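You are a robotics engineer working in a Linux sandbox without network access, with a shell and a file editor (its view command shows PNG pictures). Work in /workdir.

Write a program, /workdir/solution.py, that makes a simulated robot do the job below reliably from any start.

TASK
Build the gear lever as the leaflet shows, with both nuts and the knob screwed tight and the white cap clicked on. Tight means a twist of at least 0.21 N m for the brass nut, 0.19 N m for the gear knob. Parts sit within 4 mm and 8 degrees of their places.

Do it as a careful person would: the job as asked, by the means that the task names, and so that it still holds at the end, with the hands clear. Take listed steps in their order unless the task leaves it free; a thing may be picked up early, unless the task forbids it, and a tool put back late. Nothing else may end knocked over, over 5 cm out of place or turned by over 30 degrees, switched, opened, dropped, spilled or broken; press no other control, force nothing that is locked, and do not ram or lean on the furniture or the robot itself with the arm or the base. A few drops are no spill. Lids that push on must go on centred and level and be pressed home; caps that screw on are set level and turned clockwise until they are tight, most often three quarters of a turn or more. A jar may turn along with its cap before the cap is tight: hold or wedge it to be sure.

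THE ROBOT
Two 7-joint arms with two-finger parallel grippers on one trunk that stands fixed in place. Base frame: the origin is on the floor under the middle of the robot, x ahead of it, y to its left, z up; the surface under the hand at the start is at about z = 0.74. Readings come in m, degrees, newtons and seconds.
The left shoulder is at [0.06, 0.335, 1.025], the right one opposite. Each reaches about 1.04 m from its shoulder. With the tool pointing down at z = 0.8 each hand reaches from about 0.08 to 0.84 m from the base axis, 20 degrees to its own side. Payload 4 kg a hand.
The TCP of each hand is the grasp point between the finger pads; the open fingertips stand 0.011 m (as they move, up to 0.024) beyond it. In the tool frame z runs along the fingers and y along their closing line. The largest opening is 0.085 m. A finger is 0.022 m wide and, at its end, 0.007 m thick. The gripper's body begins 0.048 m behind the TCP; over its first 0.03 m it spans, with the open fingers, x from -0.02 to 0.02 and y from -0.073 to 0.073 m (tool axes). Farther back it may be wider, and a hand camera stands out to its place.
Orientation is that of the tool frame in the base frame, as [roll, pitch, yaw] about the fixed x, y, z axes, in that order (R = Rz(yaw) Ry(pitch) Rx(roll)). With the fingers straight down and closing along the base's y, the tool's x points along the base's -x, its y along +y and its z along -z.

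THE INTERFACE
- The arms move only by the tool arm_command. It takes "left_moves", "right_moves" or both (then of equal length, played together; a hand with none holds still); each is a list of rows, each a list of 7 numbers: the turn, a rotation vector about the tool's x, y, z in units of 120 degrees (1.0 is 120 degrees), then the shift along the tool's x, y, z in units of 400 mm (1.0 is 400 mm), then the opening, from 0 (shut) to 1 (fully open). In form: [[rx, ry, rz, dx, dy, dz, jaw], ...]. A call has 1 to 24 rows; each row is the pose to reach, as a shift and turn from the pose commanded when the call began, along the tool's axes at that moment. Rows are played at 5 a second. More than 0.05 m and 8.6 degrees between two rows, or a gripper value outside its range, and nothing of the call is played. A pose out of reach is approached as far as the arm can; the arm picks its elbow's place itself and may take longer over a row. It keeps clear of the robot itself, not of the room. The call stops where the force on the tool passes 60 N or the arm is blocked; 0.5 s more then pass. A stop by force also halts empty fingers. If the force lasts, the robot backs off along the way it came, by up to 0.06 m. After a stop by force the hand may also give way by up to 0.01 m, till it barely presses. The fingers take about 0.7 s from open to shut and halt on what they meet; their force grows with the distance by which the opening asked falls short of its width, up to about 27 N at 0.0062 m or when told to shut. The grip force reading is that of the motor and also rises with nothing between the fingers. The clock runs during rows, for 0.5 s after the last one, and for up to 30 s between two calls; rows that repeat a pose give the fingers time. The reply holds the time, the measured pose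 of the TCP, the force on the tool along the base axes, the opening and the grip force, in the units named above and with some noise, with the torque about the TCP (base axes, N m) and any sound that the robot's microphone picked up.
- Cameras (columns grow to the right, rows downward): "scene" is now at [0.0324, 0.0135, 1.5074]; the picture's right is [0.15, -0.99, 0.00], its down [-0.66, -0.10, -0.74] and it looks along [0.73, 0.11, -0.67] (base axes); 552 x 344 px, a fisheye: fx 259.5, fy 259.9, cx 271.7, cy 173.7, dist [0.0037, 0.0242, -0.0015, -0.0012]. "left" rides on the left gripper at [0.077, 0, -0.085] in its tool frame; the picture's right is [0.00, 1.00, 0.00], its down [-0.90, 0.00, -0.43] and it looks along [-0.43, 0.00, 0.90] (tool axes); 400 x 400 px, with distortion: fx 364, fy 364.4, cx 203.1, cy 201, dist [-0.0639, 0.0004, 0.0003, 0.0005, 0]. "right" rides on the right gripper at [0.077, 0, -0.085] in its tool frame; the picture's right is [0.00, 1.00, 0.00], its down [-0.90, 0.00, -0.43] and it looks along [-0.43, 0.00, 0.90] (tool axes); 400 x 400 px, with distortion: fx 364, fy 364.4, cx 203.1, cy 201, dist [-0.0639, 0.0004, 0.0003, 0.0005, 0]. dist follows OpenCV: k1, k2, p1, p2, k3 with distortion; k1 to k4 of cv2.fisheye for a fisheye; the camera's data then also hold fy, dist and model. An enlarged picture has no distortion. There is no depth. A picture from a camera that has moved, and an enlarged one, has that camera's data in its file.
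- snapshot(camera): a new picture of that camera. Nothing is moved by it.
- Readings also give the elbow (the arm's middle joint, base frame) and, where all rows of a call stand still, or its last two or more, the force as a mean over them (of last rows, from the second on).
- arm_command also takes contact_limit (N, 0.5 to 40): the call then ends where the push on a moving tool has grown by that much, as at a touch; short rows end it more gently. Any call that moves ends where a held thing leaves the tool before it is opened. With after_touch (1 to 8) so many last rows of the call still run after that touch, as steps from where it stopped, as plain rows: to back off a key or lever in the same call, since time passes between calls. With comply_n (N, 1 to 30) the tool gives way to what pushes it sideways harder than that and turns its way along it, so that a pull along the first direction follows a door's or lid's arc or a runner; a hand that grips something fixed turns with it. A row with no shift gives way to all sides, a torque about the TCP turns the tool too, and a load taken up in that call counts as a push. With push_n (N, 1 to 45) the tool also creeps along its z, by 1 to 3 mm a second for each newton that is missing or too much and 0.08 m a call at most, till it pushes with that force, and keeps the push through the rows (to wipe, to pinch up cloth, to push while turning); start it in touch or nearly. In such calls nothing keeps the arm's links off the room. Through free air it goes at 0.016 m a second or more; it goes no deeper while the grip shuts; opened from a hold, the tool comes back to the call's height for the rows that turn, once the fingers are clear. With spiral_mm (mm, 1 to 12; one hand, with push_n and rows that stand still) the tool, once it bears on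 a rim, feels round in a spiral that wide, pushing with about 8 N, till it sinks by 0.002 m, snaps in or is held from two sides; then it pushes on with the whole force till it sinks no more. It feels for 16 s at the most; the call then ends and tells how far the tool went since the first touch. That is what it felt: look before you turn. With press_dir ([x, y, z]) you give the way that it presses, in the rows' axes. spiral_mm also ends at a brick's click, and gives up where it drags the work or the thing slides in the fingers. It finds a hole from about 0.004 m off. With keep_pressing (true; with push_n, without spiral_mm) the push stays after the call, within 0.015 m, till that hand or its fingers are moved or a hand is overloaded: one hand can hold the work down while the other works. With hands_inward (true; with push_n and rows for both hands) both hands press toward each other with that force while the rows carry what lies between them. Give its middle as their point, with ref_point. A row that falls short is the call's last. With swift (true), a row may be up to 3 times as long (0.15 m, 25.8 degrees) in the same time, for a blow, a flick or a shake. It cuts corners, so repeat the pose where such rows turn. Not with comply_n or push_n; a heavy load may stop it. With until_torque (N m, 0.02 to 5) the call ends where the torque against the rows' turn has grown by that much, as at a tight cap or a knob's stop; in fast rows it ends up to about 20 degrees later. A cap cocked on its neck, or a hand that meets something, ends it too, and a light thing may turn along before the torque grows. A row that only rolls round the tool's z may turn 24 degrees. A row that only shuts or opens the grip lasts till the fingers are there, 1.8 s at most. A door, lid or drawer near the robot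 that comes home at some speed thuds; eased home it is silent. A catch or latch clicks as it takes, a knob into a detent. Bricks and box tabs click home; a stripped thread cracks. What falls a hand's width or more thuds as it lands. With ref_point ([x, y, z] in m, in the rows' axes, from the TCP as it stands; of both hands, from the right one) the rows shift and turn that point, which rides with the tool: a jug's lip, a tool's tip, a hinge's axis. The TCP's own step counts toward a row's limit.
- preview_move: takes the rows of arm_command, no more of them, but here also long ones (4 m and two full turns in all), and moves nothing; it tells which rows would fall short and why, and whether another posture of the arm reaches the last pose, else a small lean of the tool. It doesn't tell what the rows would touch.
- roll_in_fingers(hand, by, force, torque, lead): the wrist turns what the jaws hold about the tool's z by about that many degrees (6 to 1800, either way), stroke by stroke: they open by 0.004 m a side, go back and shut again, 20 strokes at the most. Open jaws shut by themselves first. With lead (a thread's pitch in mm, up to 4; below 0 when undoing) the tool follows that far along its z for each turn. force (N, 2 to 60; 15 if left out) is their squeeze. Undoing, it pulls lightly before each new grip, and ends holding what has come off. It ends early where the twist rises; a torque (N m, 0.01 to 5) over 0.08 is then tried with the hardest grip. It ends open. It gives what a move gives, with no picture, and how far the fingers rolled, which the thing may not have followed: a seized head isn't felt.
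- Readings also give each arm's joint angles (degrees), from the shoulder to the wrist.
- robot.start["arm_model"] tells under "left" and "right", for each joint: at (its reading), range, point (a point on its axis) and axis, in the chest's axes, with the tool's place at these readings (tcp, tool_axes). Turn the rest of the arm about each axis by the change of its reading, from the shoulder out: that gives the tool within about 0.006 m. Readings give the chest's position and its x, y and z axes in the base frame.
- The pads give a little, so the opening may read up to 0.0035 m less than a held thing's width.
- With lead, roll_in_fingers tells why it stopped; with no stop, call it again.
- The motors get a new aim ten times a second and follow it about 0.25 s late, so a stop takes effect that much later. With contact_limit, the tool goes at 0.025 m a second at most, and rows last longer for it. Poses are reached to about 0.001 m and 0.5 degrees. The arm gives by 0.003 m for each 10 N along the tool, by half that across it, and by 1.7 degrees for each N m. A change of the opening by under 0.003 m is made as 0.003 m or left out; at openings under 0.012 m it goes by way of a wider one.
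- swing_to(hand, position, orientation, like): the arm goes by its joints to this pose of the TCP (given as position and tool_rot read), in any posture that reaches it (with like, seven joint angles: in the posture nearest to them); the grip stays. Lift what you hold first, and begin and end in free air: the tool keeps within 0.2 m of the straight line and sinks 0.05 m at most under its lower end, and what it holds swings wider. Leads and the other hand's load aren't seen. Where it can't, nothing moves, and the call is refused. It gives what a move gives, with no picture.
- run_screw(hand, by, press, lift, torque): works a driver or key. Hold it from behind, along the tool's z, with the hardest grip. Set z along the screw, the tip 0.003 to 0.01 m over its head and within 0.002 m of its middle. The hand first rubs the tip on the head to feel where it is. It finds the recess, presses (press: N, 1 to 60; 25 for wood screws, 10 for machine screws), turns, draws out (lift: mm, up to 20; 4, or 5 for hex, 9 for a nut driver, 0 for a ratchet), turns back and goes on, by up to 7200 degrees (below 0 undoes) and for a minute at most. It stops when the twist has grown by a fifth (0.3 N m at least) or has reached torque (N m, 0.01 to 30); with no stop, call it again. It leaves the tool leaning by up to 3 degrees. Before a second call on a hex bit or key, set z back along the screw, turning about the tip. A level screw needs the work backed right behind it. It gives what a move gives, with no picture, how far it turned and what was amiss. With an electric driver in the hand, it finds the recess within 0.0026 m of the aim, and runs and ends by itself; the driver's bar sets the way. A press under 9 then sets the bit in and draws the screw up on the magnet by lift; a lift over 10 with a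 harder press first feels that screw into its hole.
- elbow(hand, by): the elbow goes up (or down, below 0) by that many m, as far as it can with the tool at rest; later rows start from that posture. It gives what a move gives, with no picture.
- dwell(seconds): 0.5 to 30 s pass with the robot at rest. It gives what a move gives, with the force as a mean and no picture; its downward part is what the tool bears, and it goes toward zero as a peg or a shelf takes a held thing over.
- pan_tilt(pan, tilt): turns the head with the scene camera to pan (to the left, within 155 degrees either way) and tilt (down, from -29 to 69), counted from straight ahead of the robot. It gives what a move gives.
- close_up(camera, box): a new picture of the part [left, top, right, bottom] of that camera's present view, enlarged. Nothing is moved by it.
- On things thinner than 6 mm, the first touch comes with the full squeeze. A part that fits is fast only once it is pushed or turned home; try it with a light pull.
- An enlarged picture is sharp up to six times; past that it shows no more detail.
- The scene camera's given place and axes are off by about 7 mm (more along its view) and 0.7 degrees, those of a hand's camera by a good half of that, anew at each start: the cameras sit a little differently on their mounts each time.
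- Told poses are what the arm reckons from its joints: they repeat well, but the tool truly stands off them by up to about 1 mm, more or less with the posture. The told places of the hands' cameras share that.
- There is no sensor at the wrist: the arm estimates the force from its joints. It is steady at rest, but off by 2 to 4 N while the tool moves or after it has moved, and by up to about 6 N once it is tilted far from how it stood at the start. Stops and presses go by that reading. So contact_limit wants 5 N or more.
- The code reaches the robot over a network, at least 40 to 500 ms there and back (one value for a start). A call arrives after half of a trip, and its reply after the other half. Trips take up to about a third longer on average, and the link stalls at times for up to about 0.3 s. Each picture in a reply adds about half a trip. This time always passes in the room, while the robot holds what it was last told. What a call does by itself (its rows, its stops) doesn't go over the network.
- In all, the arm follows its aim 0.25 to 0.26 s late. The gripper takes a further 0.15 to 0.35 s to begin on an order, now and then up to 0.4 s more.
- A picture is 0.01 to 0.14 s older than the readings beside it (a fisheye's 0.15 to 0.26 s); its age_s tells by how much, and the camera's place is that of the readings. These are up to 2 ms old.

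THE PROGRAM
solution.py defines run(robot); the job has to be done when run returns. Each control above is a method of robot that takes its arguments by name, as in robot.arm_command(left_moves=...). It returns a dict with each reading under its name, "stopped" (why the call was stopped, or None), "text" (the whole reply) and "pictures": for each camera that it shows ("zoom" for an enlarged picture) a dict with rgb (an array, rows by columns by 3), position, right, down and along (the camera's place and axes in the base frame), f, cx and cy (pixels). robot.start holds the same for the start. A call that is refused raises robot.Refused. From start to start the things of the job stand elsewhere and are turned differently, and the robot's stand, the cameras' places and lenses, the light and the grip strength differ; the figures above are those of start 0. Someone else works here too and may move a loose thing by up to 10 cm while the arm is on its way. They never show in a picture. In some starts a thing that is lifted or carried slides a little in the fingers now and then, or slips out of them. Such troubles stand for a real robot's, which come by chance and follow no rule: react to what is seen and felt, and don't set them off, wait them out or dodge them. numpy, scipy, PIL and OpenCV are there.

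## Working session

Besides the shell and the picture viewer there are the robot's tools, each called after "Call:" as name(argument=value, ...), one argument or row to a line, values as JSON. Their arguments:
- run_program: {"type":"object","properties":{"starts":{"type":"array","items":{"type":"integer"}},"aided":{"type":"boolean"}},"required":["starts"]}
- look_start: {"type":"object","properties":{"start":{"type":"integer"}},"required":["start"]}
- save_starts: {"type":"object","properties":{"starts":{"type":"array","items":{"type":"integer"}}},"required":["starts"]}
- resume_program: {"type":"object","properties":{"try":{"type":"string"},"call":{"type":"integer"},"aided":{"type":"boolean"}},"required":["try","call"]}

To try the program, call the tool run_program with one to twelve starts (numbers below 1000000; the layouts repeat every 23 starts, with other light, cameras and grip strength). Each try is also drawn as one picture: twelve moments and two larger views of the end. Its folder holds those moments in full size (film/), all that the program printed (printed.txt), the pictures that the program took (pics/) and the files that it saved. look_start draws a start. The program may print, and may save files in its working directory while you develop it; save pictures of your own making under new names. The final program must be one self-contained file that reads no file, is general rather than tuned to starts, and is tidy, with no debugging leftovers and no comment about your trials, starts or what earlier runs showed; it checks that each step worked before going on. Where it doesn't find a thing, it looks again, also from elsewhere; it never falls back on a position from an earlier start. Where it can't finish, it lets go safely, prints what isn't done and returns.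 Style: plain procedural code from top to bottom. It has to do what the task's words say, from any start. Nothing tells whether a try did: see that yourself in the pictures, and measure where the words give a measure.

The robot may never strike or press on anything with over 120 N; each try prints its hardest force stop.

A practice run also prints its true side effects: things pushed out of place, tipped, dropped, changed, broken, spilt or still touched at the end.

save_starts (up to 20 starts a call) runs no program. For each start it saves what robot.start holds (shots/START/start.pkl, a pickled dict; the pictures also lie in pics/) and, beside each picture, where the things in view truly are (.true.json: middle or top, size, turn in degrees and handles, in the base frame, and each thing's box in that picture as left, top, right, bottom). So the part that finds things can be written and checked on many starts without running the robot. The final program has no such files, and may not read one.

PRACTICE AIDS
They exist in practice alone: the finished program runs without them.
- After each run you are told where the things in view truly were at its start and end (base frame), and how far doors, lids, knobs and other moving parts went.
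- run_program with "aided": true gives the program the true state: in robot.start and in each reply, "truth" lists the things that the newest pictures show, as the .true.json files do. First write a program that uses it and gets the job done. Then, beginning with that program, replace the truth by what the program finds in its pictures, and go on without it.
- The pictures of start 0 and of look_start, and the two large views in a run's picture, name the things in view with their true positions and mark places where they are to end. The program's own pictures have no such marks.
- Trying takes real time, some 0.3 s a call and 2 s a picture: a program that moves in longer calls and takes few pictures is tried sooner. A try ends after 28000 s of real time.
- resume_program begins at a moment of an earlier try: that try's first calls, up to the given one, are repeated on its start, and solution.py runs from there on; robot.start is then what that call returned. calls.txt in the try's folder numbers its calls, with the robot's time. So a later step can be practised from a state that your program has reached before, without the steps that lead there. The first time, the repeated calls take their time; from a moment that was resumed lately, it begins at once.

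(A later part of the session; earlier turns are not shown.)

```bash
cd /workdir && ls && wc -l src/*.py && cat src/a_base.py src/b_shapes.py
```

```text
__pycache__
bak
build.py
dbg.py
dev.cfg
dev.py
ds.py
dv.py
geo.py
lg.sh
main.py
mont.py
mot.py
pics
rect.py
runs
scenes.pkl
shapefit.py
shapes.py
shots
show.py
solution.py
src
start0
state.pkl
state2.pkl
survey.pkl
survey0.pkl
survey1.pkl
survey10.pkl
survey11.pkl
survey2.pkl
survey3.pkl
survey4.pkl
survey5.pkl
survey6.pkl
survey7.pkl
survey8.pkl
survey9.pkl
tr.py
viz.py
    85 src/a_base.py
   202 src/b_shapes.py
   126 src/c_vision.py
   288 src/d_search.py
   164 src/e_room.py
   198 src/f_arm.py
   144 src/g_look.py
   294 src/h_grip.py
   416 src/i_job.py
    31 src/z_collect.py
   119 src/z_dev.py
    33 src/z_exp.py
  2100 total
"""Builds the gear lever of the leaflet with two arms and their hand cameras.

Every thing has a shape model. It is found by matching that shape's contours with picture edges,
gripped where a box model of the gripper has room, measured again in the hand, set in its place by
touch, and then checked by sight. Poses are 4 x 4 matrices in m; shapes are written in mm.
A step that goes wrong raises RuntimeError and is begun anew from a fresh look.
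"""
from collections import namedtuple
from contextlib import suppress

import cv2
import numpy as np
from scipy.spatial.transform import Rotation

UP = np.array([0.0, 0.0, 1.0])
TABLE = 0.74
SIDE = {'left': 1.0, 'right': -1.0}
OTHER = {'left': 'right', 'right': 'left'}
FULL_OPENING = 0.085
# A hand's camera in its tool frame.
LENS = np.array([[0, -0.9026, -0.4305, 0.077], [1, 0, 0, 0], [0, -0.4305, 0.9026, -0.085], [0, 0, 0, 1]])

# What is known so far: the last readings, the cameras' calibration, where things are, what is held.
S = {}
# The solids of every thing. Those of the housing grow by each part that is built in.
SHAPES = {}


# ---------------------------------------------------------------- poses

def unit(v):
    return v / np.maximum(np.linalg.norm(v, axis=-1, keepdims=True), 1e-12)


def shift(x, y=None, z=None):
    T = np.eye(4)
    T[:3, 3] = x if y is None else (x, y, z)
    return T


def turn(axis, degrees=1.0):
    """A turn about 'x', 'y', 'z' or a vector, whose length multiplies the angle."""
    vector = np.eye(3)['xyz'.index(axis)] if isinstance(axis, str) else np.asarray(axis, float)
    T = np.eye(4)
    T[:3, :3] = Rotation.from_rotvec(vector * degrees, degrees=True).as_matrix()
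    return T


def turn_vector(T):
    return Rotation.from_matrix(T[:3, :3]).as_rotvec(degrees=True)


def placed(T, position):
    """The same attitude at another position."""
    return shift(position - T[:3, 3]) @ T


def inverse(T):
    return np.linalg.inv(T)


def carried(T, points):
    return points @ T[:3, :3].T + T[:3, 3]


def swing(a, b):
    """The shortest turn from one unit vector to another, as a vector in degrees."""
    axis = np.cross(a, b)
    if np.linalg.norm(axis) < 1e-9:
        axis = 1e-9 * np.cross(a, [0.6, 0.48, 0.64])
    return unit(axis) * np.degrees(np.arctan2(np.linalg.norm(axis), a @ b))


def lean(axis):
    """Degrees between unit vectors and the vertical."""
    return np.degrees(np.arccos(np.clip(axis[..., 2], -1, 1)))


def heading(T):
    return np.degrees(np.arctan2(T[1, 0], T[0, 0]))


def tool_down(yaw, tilt=0.0):
    """Fingers down with the camera toward the azimuth yaw; a positive tilt lifts the camera."""
    return turn('z', yaw) @ turn('y', -tilt) @ turn('x', 180)


# ---------------------------------------------------------------- shapes

def distance_table(polygon):
    """A lookup table of the signed distance to a polygon, negative inside."""
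    low, high = polygon.min(0) - 0.003, polygon.max(0) + 0.003
    cell = max(0.0002, (high - low).max() / 400)
    mask = np.zeros(np.ceil((high - low) / cell).astype(int)[::-1] + 1, np.uint8)
    cv2.fillPoly(mask, [np.round((polygon - low) / cell * 16).astype(np.int32)], 1, shift=4)
    table = cv2.distanceTransform(1 - mask, cv2.DIST_L2, 5) - cv2.distanceTransform(mask, cv2.DIST_L2, 5) + mask
    return low, cell, table * np.float32(cell)


def counterclockwise(points):
    x, y = points.T
    return points if x @ np.roll(y, -1) > y @ np.roll(x, -1) else points[::-1]


def along_edge(a, b, spacing):
    n = max(1, round(np.linalg.norm(b - a) / spacing))
    return a + (b - a) * ((np.arange(n) + 0.5) / n)[:, None]


def grid(low, high, pitch, z=TABLE):
    x, y = np.meshgrid(np.arange(low[0], high[0], pitch), np.arange(low[1], high[1], pitch))
    return np.c_[x.ravel(), y.ravel(), np.full(x.size, z)]


def spokes(radius, spacing):
    angle = np.linspace(0, 2 * np.pi, max(10, int(2 * np.pi * radius / spacing)), endpoint=False)
    return np.c_[np.cos(angle), np.sin(angle), 0 * angle]


def lathe(profile, x=0, y=0):
    """A solid of revolution from its closed outline of (radius, height).

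    A solid lists its edge points, each with its direction and the normals of its two faces,
    points on its skin, and a distance table."""
    outline = counterclockwise(np.array(profile, float) / 1000)
    run = unit(np.roll(outline, -1, 0) - outline)
    normal = np.c_[run[:, 1], -run[:, 0]]
    edges, flanks, skin = [], [], []
    for i, (r, z) in enumerate(outline):
        following = outline[(i + 1) % len(outline)]
        if r > 0:
            out = spokes(r, 0.0012)
            faces = [out * normal[k, 0] + UP * normal[k, 1] for k in (i - 1, i)]
            edges.append(np.stack([out * r + UP * z, np.cross(UP, out)] + faces, 1))
        if normal[i, 0] > 1e-3:
            flanks += [[*point, *normal[i]] for point in along_edge(outline[i], following, 0.0012)]
        if normal[i, 0] > -1e-3:
            skin += [spokes(a, 0.004) * a + UP * b for a, b in along_edge(outline[i], following, 0.004)]
    return {'at': np.array([x, y, 0]) / 1000, 'edges': np.concatenate(edges), 'flanks': np.array(flanks),
            'skin': np.concatenate(skin), 'table': distance_table(np.where(outline[:, :1] > 0, outline, outline - [0.003, 0]))}


def prism(corners, foot, top, spacing=1.2):
    """An upright solid from its ground plan and two heights."""
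    outline = counterclockwise(np.array(corners, float) / 1000)
    low, high = (np.c_[outline, np.full(len(outline), z / 1000)] for z in (foot, top))
    normal = np.cross(unit(np.roll(low, -1, 0) - low), UP)
    edges = []
    for i in range(len(low)):
        for a, b, face in ((high[i - 1], high[i], UP), (low[i - 1], low[i], -UP), (low[i], high[i], normal[i])):
            edges += [[point, unit(b - a), face, normal[i - 1]] for point in along_edge(a, b, spacing / 1000)]
    solid = {'at': np.zeros(3), 'span': (foot / 1000, top / 1000), 'edges': np.array(edges), 'table': distance_table(outline)}
    face = grid(outline.min(0), outline.max(0), 0.004, top / 1000)
    return solid | {'skin': np.r_[solid['edges'][::2, 0], face[depth([solid], face) <= 0]]}


def box(length, width, foot, top, x=0, y=0, spacing=1.2):
    return prism([(x + a * length / 2, y + b * width / 2) for a, b in ((-1, -1), (1, -1), (1, 1), (-1, 1))], foot, top, spacing)


def peg(radius, foot, top, x, y):
    return lathe([(0, foot), (radius, foot), (radius, top), (0, top)], x, y)


def arc(x, y, radius, first, last):
    return [(x + radius * np.cos(a), y + radius * np.sin(a)) for a in np.radians(np.linspace(first, last, 9))]


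def doubled(half):
    """A whole outline from its half, by a half turn."""
    return np.r_[half, -np.array(half)]


def make_shapes():
    """The solids of every thing, with its foot at the origin as it stands when built in."""
    seat = [(9, 0), (19, 0), (20, 1), (20, 16), (19, 17), (16.3, 17), (15.2, 15.8), (14.2, 11.7), (12.2, 8), (9, 4.8)]
    ball = [(15 * np.sin(a), 39.5 - 15 * np.cos(a)) for a in np.radians(np.linspace(20, 157, 13))]
    shaft = lathe([(0, 25.4)] + ball + [(5.8, 138), (5, 138.5), (5, 151.2), (4.2, 152), (0, 152)])
    blade = prism([(-5, 0), (5, 0), (7, 2), (7, 28), (-7, 28), (-7, 2)], -3, 3, 0.6)
    tang = box(14, 6, 0, 26) | {'edges': blade['edges'][..., [0, 2, 1]]}
    stud = [(0, 16), (10.9, 16), (10.9, 44.2), (10.1, 45), (3.95, 45), (3.95, 103.2), (3.15, 104), (0, 104)]
    flange = doubled(arc(54, 0, 15, -66, 66) + [(22.3, 29.6)] + arc(0, 42, 10, 38, 142) + [(-22.3, 29.6)])
    board = box(240, 230, 0, 10, spacing=3)
    return {
        'housing': [box(180, 120, 0, 12, spacing=3), prism(flange, 12, 16, 2), box(51.8, 51.8, 16, 38),
                    lathe([(20.3, 38), (24.35, 38), (24.35, 41), (21.5, 41), (20.3, 40)]), box(14.6, 6.6, 37.9, 38.01),
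                    lathe(stud, -54), lathe(stud, 54), peg(4.6, 16, 19.8, 0, -42), peg(4.6, 16, 19.8, 0, 42)],
        'first board': [board, box(25, 17, 10, 30, -80, 74), box(7, 51, 10, 18, 6.5, 68), box(7, 51, 10, 18, 70.5, 68)]
                       + [peg(r, 10, 22, x, y) for r, x, y in ((3, -25, -3.5), (3, 65, -3.5), (4.5, -75, -70), (5.5, 0, -70), (5.5, 75, -70))],
        'second board': [board] + [peg(r, 10, 22, x, y) for r, x, y in ((4, -40, 77), (11.5, -75, 4), (4.5, 5, -1),
                                                                        (5.3, 75, -75), (3, -80, -75), (3, -10, -75))],
        'tray': [box(310, 390, 0, 40, spacing=4), lathe([(0, 40), (115, 40), (40, 150), (0, 150)])],
        'shirts': [box(286, 350, 0, 30, spacing=6)],
        'leaflet': [box(420, 300, -3, 0, y=150, spacing=4), box(420, 300, -100, -3, y=150, spacing=9)],
        'cream seat': [lathe(seat)],
        'lever': [shaft, tang],
        'blue seat': [lathe([(r, 17 - z) for r, z in seat])],
        'cushion': [lathe([(8, 0), (18, 0), (19, 1), (19, 8), (18, 9), (8, 9), (6.5, 7.5), (6.5, 1.5)])],
        'spacer': [lathe([(5.3, 0), (7.4, 0), (8, 0.6), (8, 36.4), (7.4, 37), (5.3, 37), (4.5, 36.2), (4.5, 0.8)])],
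        'plate': [prism(doubled(arc(54, 0, 12, -75, 75) + arc(0, 0, 26, 75, 105)), 0, 6),
                  lathe([(9, 6), (15, 6), (15, 17), (9, 17)]), peg(4.7, 5.9, 6.01, -54, 0), peg(4.7, 5.9, 6.01, 54, 0)],
        'nut': [lathe([(5, 0), (9, 0), (9, 4), (13.3, 4), (14, 4.7), (14, 14.3), (13.3, 15), (5, 15), (4.3, 14.3), (4.3, 0.7)])],
        'boot': [lathe([(15.5, 0), (23, 0), (24, 1), (24, 9), (18.5, 12.4), (21.3, 16), (14.8, 20), (17.2, 23.5), (10.5, 27),
                        (11, 28), (11, 31), (10, 32), (6.8, 32), (6.8, 20), (15.5, 11)])],
        'collar': [lathe([(6.5, 0), (10, 0), (10, 12), (16.4, 12), (17, 12.6), (17, 15.4), (16.4, 16), (6.5, 16)])],
        'spring': [lathe([(7.25, 0), (7.75, 0), (8.3, 0.55), (8.3, 17.3), (7.75, 17.8), (7.25, 17.8), (6.7, 17.3), (6.7, 0.55)])],
        'knob': [lathe([(5.3, 0), (12, 0), (13, 1), (14.5, 6), (19.3, 14), (21.5, 20), (21.5, 26), (20, 30), (17.3, 33.5),
                        (15.5, 34), (6, 34), (6, 39), (5, 40), (0, 40), (0, 15), (5.3, 15)])],
        'cap': [lathe([(7.3, 0), (15, 0), (15, 9.7), (13.7, 11), (0, 11), (0, 6.5), (6.2, 6.5), (6.2, 1.1)])]}


def skin_of(solids):
    return np.concatenate([solid['skin'] + solid['at'] for solid in solids])


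def middle_of(name):
    """The middle of a part's height on its axis."""
    return UP * max(solid['edges'][:, 0, 2].max() for solid in SHAPES[name]) / 2


def centre(name, pose):
    return carried(pose, middle_of(name))


def flipped(name, pose):
    return pose @ shift(2 * middle_of(name)) @ turn('x', 180)


def depth(solids, points):
    """The signed distance of points from a set of solids, negative inside."""
    result = np.full(points.shape[:-1], np.inf)
    for solid in solids:
        low, cell, table = solid['table']
        x, y, z = np.moveaxis(points - solid['at'], -1, 0)
        a, b = (x, y) if 'span' in solid else (np.hypot(x, y), z)
        a, b = (a - low[0]) / cell, (b - low[1]) / cell
        column, row = np.clip(a, 0, table.shape[1] - 1), np.clip(b, 0, table.shape[0] - 1)
        d = table[(row + 0.5).astype(int), (column + 0.5).astype(int)] + cell * np.maximum(abs(a - column), abs(b - row))
        if 'span' in solid:
            d = np.maximum(d, np.maximum(solid['span'][0] - z, z - solid['span'][1]))
        result = np.minimum(result, d)
    return result


def contours(solids, eye, thin=1, others=()):
    """The edges that eye sees: points, their directions, and which of them lie on an outline."""
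    found = []
    for solid in solids:
        e = eye - solid['at']
        point, run, face, next_face = np.moveaxis(solid['edges'][::thin], 1, 0)
        first, second = ((e - point) * face).sum(1) > 0, ((e - point) * next_face).sum(1) > 0
        keep = (first != second) | (first & second & ((face * next_face).sum(1) < 0.78))
        found.append((point[keep] + solid['at'], run[keep], (first != second)[keep]))
        if 'flanks' in solid:
            r, z, nr, nz = solid['flanks'][::thin].T
            cosine = (nr * r - nz * (e[2] - z)) / (nr * max(np.hypot(e[0], e[1]), 1e-9))
            r, z, nr, nz, cosine = (v[np.abs(cosine) < 1, None] for v in (r, z, nr, nz, cosine))
            for way in (-1, 1):
                angle = np.arctan2(e[1], e[0]) + way * np.arccos(cosine)
                out = np.c_[np.cos(angle), np.sin(angle), 0 * angle]
                found.append((solid['at'] + out * r + UP * z, UP * nr - out * nz, np.ones(len(r), bool)))
    points, runs, rims = (np.concatenate(column) for column in zip(*found))
    sight = unit(eye - points)
    steps = np.cumsum(np.minimum(0.0006 * 1.2 ** np.arange(32), 0.006))[::thin, None]
    clear = depth([*solids, *others], points[:, None] + sight[:, None] * steps).min(1) > -0.0002
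    clear &= np.abs((sight * runs).sum(1)) < 0.95
    return points[clear], runs[clear], rims[clear]


def fingertip(opening):
    """How far the fingertips stand beyond the TCP."""
    return np.sqrt(0.05715 ** 2 - (opening / 2 - 0.0052) ** 2) - 0.0324


def gripper_boxes(opening):
    """Middles and half sizes of boxes round the gripper's +y half in the tool frame, the finger's three first."""
    y, tip = opening * 500, fingertip(opening) * 1000
    spans = np.array([[(-11, 11), (y, y + 7.5), (tip - 37.5, tip)],
                      [(-7.5, 7.5), (y, y + 13.5), (tip - 45, tip - 6)],
                      [(-13.5, 13.5), (y, y + 31), (tip - 55, tip - 39)],
                      [(-19.5, 19.5), (max(y / 2, 7), 63 + y / 3.5), (-95, tip - 52)],
                      [(-20, 20), (-40, 40), (-100, -48)],
                      [(-62, 38), (-38, 38), (-130, -80)],
                      [(30, 97), (-16, 16), (-120, -84)],
                      [(-45, 82), (-45, 45), (-175, -130)],
                      [(-48, 48), (-48, 48), (-340, -175)]]) / 1000
    return spans.mean(2), (spans[..., 1] - spans[..., 0]) / 2
```

```bash
cd /workdir && cat src/c_vision.py src/d_search.py
```

```text
# ---------------------------------------------------------------- pictures and edge fitting

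def told_camera(picture):
    T = shift(np.array(picture['position']))
    T[:3, :3] = Rotation.from_matrix(np.array([picture['right'], picture['down'], picture['along']]).T).as_matrix()
    return T


def camera(view):
    """The pose of a view's camera, corrected by the calibration of its mount."""
    fix = S['mount'][view['hand']]
    return view['told'] @ shift(fix[:3]) @ turn(np.degrees(fix[3:]))


def project(view, points):
    local = carried(inverse(camera(view)), points)
    return view['centre'] + view['f'] * local[..., :2] / np.maximum(local[..., 2:], 1e-3)


def in_picture(view, pixels):
    return ((pixels > 3) & (pixels < np.array(view['rgb'].shape[1::-1]) - 4)).all(-1)


def sample(image, pixels):
    flat = pixels.reshape(-1, pixels.shape[-2], 2).astype(np.float32)
    return cv2.remap(image, flat, None, cv2.INTER_LINEAR).reshape(pixels.shape[:-1] + image.shape[2:])


def behind_grippers(view, points):
    """Which points the grippers hide in a view."""
    hidden = np.zeros(len(points), bool)
    for tool, opening in view['grippers']:
        middle, half = gripper_boxes(opening)
        middle, half = np.r_[middle[:5], middle[:4] * [1, -1, 1]], np.r_[half[:5], half[:4]] + [0.0005, 0, 0.0005]
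        eye = carried(inverse(tool), camera(view)[:3, 3])
        ray = carried(inverse(tool), points)[:, None] - eye + 1e-9
        near, far = (middle - eye) / ray - half / np.abs(ray), (middle - eye) / ray + half / np.abs(ray)
        hidden |= (np.maximum(near.max(2), 0) < np.minimum(far.min(2), 1)).any(1)
    return hidden


def explained(view):
    """A view's mask of the pixels that are put down to a known large thing (1) or part (2)."""
    if 'explained' not in view:
        view['explained'] = np.zeros(view['rgb'].shape[:2], np.uint8)
    return view['explained']


def gradients(view):
    if 'slopes' not in view:
        smooth = cv2.GaussianBlur(np.log(cv2.GaussianBlur(view['rgb'].astype(np.float32), (0, 0), 0.7) + 45), (0, 0), 0.7)
        view['slopes'] = [cv2.Sobel(smooth, cv2.CV_32F, 1 - k, k, scale=0.125) for k in (0, 1)]
    return view['slopes']


def seen_contours(view, solids, pose, thin, others=()):
    """The contour points of a shape that a view shows, in the base frame."""
    points, runs, rims = contours(solids, carried(inverse(pose), camera(view)[:3, 3]), thin, others)
    points, runs = carried(pose, points), runs @ pose[:3, :3].T
    pixels = project(view, points)
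    keep = in_picture(view, pixels) & ~behind_grippers(view, points)
    return points[keep], runs[keep], rims[keep]


def edge_matches(view, points, runs, reach):
    """Pairs contour points with the nearest picture edge across them.

    Gives the direction across, the edge's offset along it in m, and the trust in each pair."""
    eye = camera(view)
    pixels = project(view, points)
    across = unit(np.cross(runs, points - eye[:3, 3]))
    normal = unit((across @ eye[:3, :3])[:, :2])
    scale = ((project(view, points + 1e-4 * across) - pixels) * normal).sum(1) / 1e-4
    width = max(reach * np.median(scale), 0.8)
    steps = np.arange(-np.ceil(2.5 * width) - 1, np.ceil(2.5 * width) + 2)
    gx, gy = (sample(g, pixels[:, None] + steps[:, None] * normal[:, None]) for g in gradients(view))
    nx, ny = normal[:, 0, None, None], normal[:, 1, None, None]
    strong = np.sqrt(((gx * nx + gy * ny) ** 2).sum(2))
    aslant = ((gx * ny - gy * nx) ** 2).sum(2)[:, 1:-1]
    before, here, after = strong[:, :-2], strong[:, 1:-1], strong[:, 2:]
    peak = (here > before) & (here >= after)
    where = steps[1:-1] + np.where(peak, 0.5 * (before - after) / np.minimum(before - 2 * here + after, -1e-9), 0)
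    trust = peak * here ** 2 / (here ** 2 + 6 * aslant + 0.02 ** 2) * np.exp(-0.5 * (where / width) ** 2)
    best = np.arange(len(points)), trust.argmax(1)
    return across, where[best] / scale, trust[best]


def fit(solids, pose, views, loose, reach=2.0, frame=np.eye(4), pivot=(0, 0, 0), others=(), mount=None, finest=0.3):
    """Moves a shape till its contours lie on the views' edges; gives the pose and how well they agree.

    loose: how far (mm, degrees) its pivot may shift and turn along and about the axes of frame.
    reach, finest: how far (mm) edges are sought at first and at last. others: solids in its own frame that may hide it.
    mount: a hand whose camera mount is corrected along with it."""
    first = pose = pose @ shift(pivot)
    spread = np.r_[np.array(loose[:3]) / 1000, np.radians(loose[3:]), [0.005, 0.005, 0.008], [0.008] * 3]
    axes = np.kron(np.diag([1.0, 1, 0, 0]), frame[:3, :3].T) + np.diag([0.0] * 6 + [1.0] * 6)
    stiffness = axes.T @ np.diag(spread ** -2.0) @ axes
    while True:
        gone = np.r_[(pose - first)[:3, 3], np.radians(turn_vector(pose @ inverse(first))), S['mount'].get(mount, np.zeros(6))]
        H, g, agreed, counted = stiffness.copy(), -stiffness @ gone, 0.0, 10.0
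        for view in views:
            points, runs, rims = seen_contours(view, solids, pose @ inverse(shift(pivot)), 2 if reach > 0.5 else 1, others)
            if len(points) < 5:
                continue
            across, offset, trust = edge_matches(view, points, runs, reach / 1000)
            column, row = project(view, points).astype(int).T
            own = explained(view)[row, column] == 0
            trust *= own
            J = np.c_[across, np.cross(points - pose[:3, 3], across), np.zeros((len(points), 6))]
            if view['hand'] == mount:
                eye = camera(view)
                J[:, 6:] = -np.c_[across @ eye[:3, :3], np.cross(points - eye[:3, 3], across) @ eye[:3, :3]]
            weight = trust / (0.0005 + reach / 1000) ** 2
            H += J.T @ (J * weight[:, None])
            g += J.T @ (weight * offset)
            agreed += trust @ (0.3 + 0.7 * rims)
            counted += (0.3 + 0.7 * rims) @ (0.4 + 0.6 * own)
        step = np.linalg.solve(H, g)
        pose = placed(turn(np.degrees(step[3:6])) @ pose, pose[:3, 3] + step[:3])
        if mount:
            S['mount'][mount] = S['mount'][mount] + step[6:]
        if reach <= finest:
            return pose @ inverse(shift(pivot)), agreed / counted
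        reach = max(finest, reach * 0.75)


# ---------------------------------------------------------------- finding things

# The colour of each thing, and the share of it that shows this colour at least. Steel mirrors the rest.
COLOURS = {'housing': ('blue', 0.3), 'first board': ('yellow', 0.5), 'second board': ('yellow', 0.5),
           'tray': ('pale', 0.3), 'shirts': ('blue', 0.7), 'leaflet': ('pale', 0.5),
           'blue seat': ('blue', 0.7), 'collar': ('red', 0.7), 'boot': ('black', 0.8), 'knob': ('black', 0.7),
           'cushion': ('black', 0.7), 'cap': ('pale', 0.7), 'cream seat': ('pale', 0.4), 'lever': ('steel', 0.3),
           'plate': ('warm', 0.5), 'nut': ('warm', 0.7), 'spacer': ('steel', 0.2), 'spring': ('warm', 0.6)}
FIXTURES = ('housing', 'first board', 'second board', 'tray', 'shirts', 'leaflet')
SUPPORTS = FIXTURES[:3]
# Parts whose spin about their axis matters, and parts that go in either way up.
KEYED = ('lever', 'plate')
TWO_WAY = ('cushion', 'spacer', 'spring')


def colour_gains(views):
    """The channel gains that undo a camera's colour cast, from the boards: the yellowest large area."""
    pixels = np.concatenate([cv2.blur(view['rgb'], (8, 8))[::8, ::8].reshape(-1, 3) for view in views]) + 1.0
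    ratios = pixels / pixels[:, 1:2]
    ratios = ratios[(ratios[:, 2] < 0.8) & (pixels[:, 1] > 50)]
    if len(ratios) < 100:
        return np.ones(3)
    warmth = np.log(ratios[:, 0] * ratios[:, 2])
    return np.array([1.11, 1.0, 0.6]) / np.median(ratios[np.abs(warmth - np.percentile(warmth, 8)) < 0.04], 0)


def colour_mask(view, colour):
    if 'colours' not in view:
        r, g, b = np.moveaxis(np.log(cv2.blur(view['rgb'], (3, 3)) * np.float32(S['gains'][view['hand']]) + 12), 2, 0)
        red, blue, light = r - g, b - g, g - np.percentile(g[::4, ::4], 70)
        grey = (np.abs(red) < 0.15) & (blue > -0.24) & (blue < 0.15)
        view['colours'] = {'yellow': (np.abs(red - 0.1) < 0.06) & (np.abs(blue + 0.46) < 0.07), 'blue': blue - red > 0.28,
                           'red': (red > 0.45) & (blue > -0.25), 'black': grey & (light < -0.55), 'steel': grey,
                           'pale': grey & (light > -1.0), 'warm': (blue < -0.2) & (red < 0.55)}
    return view['colours'][colour]


def flesh(name):
    """Some points spread through a thing, where its colour is to be seen."""
    if ('flesh', name) not in S:
        solids = SHAPES[name][:1]
        skin = skin_of(solids)
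        points = np.random.default_rng(0).uniform(skin.min(0), skin.max(0), (2000, 3))
        S['flesh', name] = points[depth(solids, points) < -0.0003][:40]
    return S['flesh', name]


def colour_share(colour, points, views):
    """How many of these points have the colour in the views, as a share of those that show clear of large things."""
    seen = [np.zeros(0)]
    for view in views:
        pixels = project(view, points)
        column, row = pixels[in_picture(view, pixels) & ~behind_grippers(view, points)].astype(int).T
        mark = explained(view)[row, column]
        seen.append((colour_mask(view, colour)[row, column] & (mark == 0))[mark != 1])
    seen = np.concatenate(seen)
    return seen.sum() / max(len(seen), 5)


def colour_match(name, pose, views):
    """From 0 to 1: how far a thing at this pose has its colour in the views; a large one, just up to its outline."""
    colour, share = COLOURS[name]
    if name not in FIXTURES:
        return min(1.0, colour_share(colour, carried(pose, flesh(name)), views) / share)
    edges = SHAPES[name][0]['edges']
    point, _, _, outward = np.moveaxis(edges[edges[:, 2, 2] > 0.5], 1, 0)
    inside, outside = (colour_share(colour, carried(pose, point + way * outward), views) for way in (-0.012, 0.02))
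    return max(0.0, inside - outside)


def silhouette(view, colour):
    """A view that shows only the large areas of one colour."""
    mask = cv2.morphologyEx(cv2.medianBlur(colour_mask(view, colour) * np.uint8(60), 7), cv2.MORPH_OPEN, np.ones((15, 15)))
    return {key: view[key] for key in ('hand', 'f', 'centre', 'told', 'grippers', 'distance')} | {'rgb': np.dstack([mask] * 3)}


def edge_maps(view, slack):
    """The picture in cells of slack (m): how strong an edge runs near each cell, for eight directions."""
    if ('maps', slack) not in view:
        gx, gy = gradients(view)
        xx, yy, xy = (gx * gx).sum(2), (gy * gy).sum(2), (gx * gy).sum(2)
        strength, angle = (xx + yy) / (xx + yy + 0.03 ** 2), np.arctan2(2 * xy, xx - yy)
        strength *= explained(view) == 0
        cell = max(1, round(0.6 * slack * view['f'] / view['distance']))
        brush = np.ones((2 * cell + 1,) * 2, np.uint8)
        maps = np.array([cv2.dilate(strength * np.maximum(0, np.cos(angle - k * np.pi / 4)), brush)[cell // 2::cell, cell // 2::cell]
                         for k in range(8)])
        maps = np.maximum(maps - 0.6 * np.sort(maps, 0)[2], np.float32(0.25) * (explained(view)[cell // 2::cell, cell // 2::cell] == 1))
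        view['maps', slack] = cell, np.pad(maps, ((0, 0), (1, 1), (1, 1)))
    return view['maps', slack]


def templates(name, attitudes, sight):
    """For each attitude, 64 contour points and their directions as seen along sight."""
    is_round = name not in FIXTURES and name != 'plate'
    points, runs = [], []
    for T in attitudes:
        x, y, z = sight @ T[:3, :3]
        polar = round(np.degrees(np.arccos(np.clip(z, -1, 1))) / 6) * 6 if is_round else 180 * int(z < 0)
        if (name, polar) not in S:
            eye = turn('y', polar)[:3, 2] * (0.35 if is_round else 3.0) + middle_of(name)
            point, run, rim = contours(SHAPES[name] if name == 'plate' else SHAPES[name][:1], eye)
            weight = np.cumsum(0.3 + 0.7 * rim)
            chosen = np.searchsorted(weight, (np.arange(64) + 0.5) / 64 * weight[-1])
            S[name, polar] = point[chosen], run[chosen]
        c, s = unit(np.array([x + 1e-9, y])) if is_round else (1, 0)
        axes = T[:3, :3] @ [[c, -s, 0], [s, c, 0], [0, 0, 1]]
        points.append(S[name, polar][0] @ axes.T + T[:3, 3])
        runs.append(S[name, polar][1] @ axes.T)
    return np.array(points), np.array(runs)


def match(name, attitudes, spots, views, slack):
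    """How well the thing's contours meet edges, for each of some neighbouring spots and each attitude."""
    total, count = np.zeros((len(spots), len(attitudes)), np.float32), np.full((len(spots), 1), 20)
    middle = spots.mean(0)
    for view in views:
        eye = camera(view)
        shown = (in_picture(view, project(view, spots)) & ~behind_grippers(view, spots)) | (name in FIXTURES)
        if not shown.any():
            continue
        points, runs = templates(name, attitudes, unit(eye[:3, 3] - middle))
        normal = np.cross(runs, points + middle - eye[:3, 3]) @ eye[:3, :3]
        cell, maps = edge_maps(view, slack)
        height, width = maps.shape[1:]
        layer = (np.round(np.arctan2(normal[..., 1], normal[..., 0]) * 8 / np.pi).astype(np.int32) % 8) * (height * width)
        offsets = np.moveaxis(points @ eye[:3, :3], 2, 0).astype(np.float32)
        scale, (left, top) = np.float32(view['f'] / cell), np.float32((view['centre'] + 0.5) / cell + 1)
        for i, (x, y, z) in zip(np.flatnonzero(shown), carried(inverse(eye), spots[shown]).astype(np.float32)):
            zoom = scale / np.maximum(offsets[2] + z, 0.01)
            column = np.clip((offsets[0] + x) * zoom + left, 0, width - 1).astype(np.int32)
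            row = np.clip((offsets[1] + y) * zoom + top, 0, height - 1).astype(np.int32)
            total[i] += maps.take(layer + row * width + column).sum(1)
        count[shown] += 64
    return total / (200 if name in FIXTURES else count)


def resting(name, tilts):
    """The attitudes in which a part may lie with these tilts, each over the origin."""
    attitudes = []
    for tilt in tilts:
        steps = 120 if name == 'lever' and tilt else max(1, round(18 * np.sin(np.radians(tilt)) ** 0.6))
        turns = [turn('z', a) @ turn('y', tilt) for a in np.arange(steps) * 360 / steps]
        if name == 'plate':
            turns = [turn('z', a) @ turn(axis, tilt) for a in range(0, 360 if tilt else 180, 5) for axis in ('xy' if tilt else 'x')]
        for T in turns:
            T = T @ shift(-middle_of(name))
            foot = carried(T, skin_of(SHAPES[name])[::3])[:, 2].min()
            lifts = (0.0, 0.008) if tilt == 0 else (-0.002,) if name == 'plate' else (-0.005, 0.001)
            attitudes += [shift(0, 0, lift - foot) @ T for lift in lifts]
    return attitudes


def likely_spots(name, spots, views):
    """Those spots round which some view shows enough of the thing's colour and of edges."""
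    colour, share = COLOURS[name]
    radius = np.linalg.norm(flesh(name)[:, :2], axis=1).mean() + 0.004
    likely = np.zeros(len(spots), bool)
    for view in views:
        size = (int(2 * radius * view['f'] / view['distance']) + 1,) * 2
        edges = (sum((g * g).sum(2) for g in gradients(view)) > 0.03 ** 2) & (explained(view) == 0)
        good = cv2.blur(colour_mask(view, colour) * np.where(explained(view) == 0, 1, np.float32(0.3 * share)), size) > 0.4 * share
        good &= cv2.blur(edges.astype(np.float32), (int(1.3 * size[0]),) * 2) > 0.03
        pixels = project(view, spots + UP * 0.01)
        seen = in_picture(view, pixels)
        seen[seen] = good[pixels[seen, 1].astype(int), pixels[seen, 0].astype(int)]
        seen[seen] = ~behind_grippers(view, spots[seen])
        likely |= seen
    return spots[likely]


def guesses(name, attitudes, spots, views, slack, many):
    """The best distinct poses of a coarse search over spots and attitudes."""
    if len(spots) == 0:
        return []
    tiles = np.unique((spots[:, :2] - spots[:, :2].min(0)) // (40 * slack), axis=0, return_inverse=True)[1].ravel()
    scores = np.zeros((len(spots), len(attitudes)), np.float32)
    for tile in np.unique(tiles):
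        scores[tiles == tile] = match(name, attitudes, spots[tiles == tile], views, slack)
    axes = np.array(attitudes)[:, :3, 0 if name in FIXTURES or name == 'plate' else 2]
    poses = []
    while len(poses) < many and scores.max() > 0.05:
        i, k = np.unravel_index(scores.argmax(), scores.shape)
        poses.append(shift(spots[i]) @ attitudes[k])
        scores[np.ix_(np.linalg.norm(spots - spots[i], axis=1) < 5 * slack, axes @ axes[k] > 0.85)] = 0
    return poses


def find_fixture(names, views):
    """Which of these large things, all of one outline, shows best where nothing is known yet: name, pose, score."""
    name, spots = names[0], grid((0.4, -0.9), (1.0, 0.9), 0.01)
    for other, pose in S['fixtures'].items():
        spots = spots[depth(SHAPES[other][:1], carried(inverse(pose), spots)) > 0.06]
    if name == 'shirts':
        spots = spots[spots[:, 1] < right_wall() + 0.22]
    tilt = turn('x', 60 if name == 'leaflet' else 0)
    yaws = range(0, 180, 4) if name == 'housing' or 'board' in name else range(-110, -69, 4)
    best = None, 0.0
    for source in (views, [silhouette(view, COLOURS[name][0]) for view in views]):
        for guess in guesses(name, [turn('z', yaw) @ tilt for yaw in yaws], spots, source, 0.007, 5):
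            pose, _ = fit(SHAPES[name][:1], guess, source, (30, 30, 0.1, 0.01, 0.01, 10), 10.0, finest=3.0)
            if colour_match(name, pose, views) > 0.2:
                pose, score = fit(SHAPES[name][:None if name == 'housing' else 1], pose, views, (9, 9, 0.1, 0.01, 0.01, 3), 4.0, finest=0.6)
                best = max(best, (pose, score * colour_match(name, pose, views)), key=lambda found: found[1])
    pose, score = best
    if 'board' in name and score:
        choices = [(other, pose @ turn('z', yaw)) for other in names for yaw in range(0, 360, 90)]
        name, pose = max(choices, key=lambda c: fit(SHAPES[c[0]][1:], c[1], views, (3, 3, 0.1, 0.01, 0.01, 1))[1])
        pose, _ = fit(SHAPES[name], pose, views, (5, 5, 0.1, 0.01, 0.01, 2), 4.0)
    return name, pose, score


def find_fixtures(kinds, views):
    """Finds those of these large things that are not known yet."""
    for kind in kinds:
        names = [name for name in FIXTURES if kind in name and name not in S['fixtures']]
        name, pose, score = find_fixture(names, views) if names else (None, None, 0.0)
        if score > 0.06:
            S['fixtures'][name] = pose


def sunk(name, pose, things):
    """The share of a part that would lie inside the table or these (name, pose) things; the tray's rim overhangs."""
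    points = carried(pose, flesh(name))
    inside = points[:, 2] < TABLE - 0.003
    for other, place in things:
        inside |= depth(SHAPES[other], carried(inverse(place), points)) < (-0.012 if other == 'tray' else -0.0015)
    return inside.mean()


def judged(name, guess, views, reach=2.5):
    """Fits a part from a guess; gives how well it shows and its pose."""
    solids = SHAPES[name][:1] if name == 'lever' else SHAPES[name]
    pose, score = fit(solids, guess, views, (6, 6, 5, 15, 15, 15), reach, pivot=middle_of(name))
    return score * colour_match(name, pose, views) * max(0.0, 1 - 4 * sunk(name, pose, S['fixtures'].items())), pose


def explain(views, name, pose, margin=0.003):
    """Marks the pixels that a known thing accounts for: their edges count for nothing else."""
    for view in views:
        mask, mark = explained(view), 1 if name in FIXTURES else 2
        width = round(margin * view['f'] / view['distance'])
        for solid in SHAPES[name][:1 if name == 'leaflet' else None]:
            pixels = np.clip(project(view, carried(pose, solid['edges'][:, 0] + solid['at'])), -3000, 3000).astype(np.int32)
            hull = cv2.convexHull(pixels)
            cv2.polylines(mask, [hull], True, mark, 2 * width + 1)
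            if name not in SUPPORTS or solid is not SHAPES[name][0]:
                cv2.fillConvexPoly(mask, hull, mark)
        view.pop(('maps', 0.002), None)


def candidates(name, spots, views, many):
    """Poses over these spots at which a part may lie."""
    likely, poses = likely_spots(name, spots, views), []
    if name != 'lever':
        poses += guesses(name, resting(name, (0,)), likely, views, 0.002, many)
    elif 'first board' in S['fixtures']:
        socket = S['fixtures']['first board'] @ shift(-0.08, 0.074, 0.01)
        poses += [socket] * int((np.linalg.norm(spots - socket[:3, 3], axis=1) < 0.02).any())
    tilts = {'lever': (95,), 'plate': (17,), 'spacer': (70, 90), 'spring': (30, 60, 90), 'cushion': (20, 40, 65)}
    return poses + guesses(name, resting(name, tilts.get(name, (20, 40, 65, 90, 115, 135, 155, 180))), likely, views, 0.002, many)


def free_spots(low, high):
    """Spots of the table, the boards and the housing's base between two corners, but not beyond the tray or the shirts."""
    spots = grid(low, high, 0.003)
    for name, pose in S['fixtures'].items():
        near = depth(SHAPES[name][:2 if name == 'leaflet' else 1], carried(inverse(pose), spots + UP * 0.005)) < 0.002
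        spots[near, 2] = TABLE + 0.01
        spots = spots[~near | (name in SUPPORTS)]
        if name in ('tray', 'shirts'):
            spots = spots[(pose[1, 3] - spots[:, 1]) * pose[1, 3] > 0]
    return spots


def find_parts(wanted, spots, views):
    """A list of (name, pose) for those of the wanted parts that show. Small ones are sought in what large ones leave."""
    found = []
    for group in (('blue seat', 'collar', 'plate', 'lever'), ('boot', 'knob', 'cushion', 'cream seat'), ('cap', 'nut'), ('spacer',), ('spring',)):
        offers = [(*judged(name, guess, views), name) for name in group if name in wanted
                  for guess in candidates(name, spots, views, 4 + 4 * wanted.count(name))]
        for score, pose, name in sorted(offers, key=lambda offer: -offer[0]):
            if score > 0.1 and [other for other, _ in found].count(name) < wanted.count(name) and colour_match(name, pose, views) > 0.6:
                found.append((name, pose))
                explain(views, name, pose, 0.0015)
    return found
```

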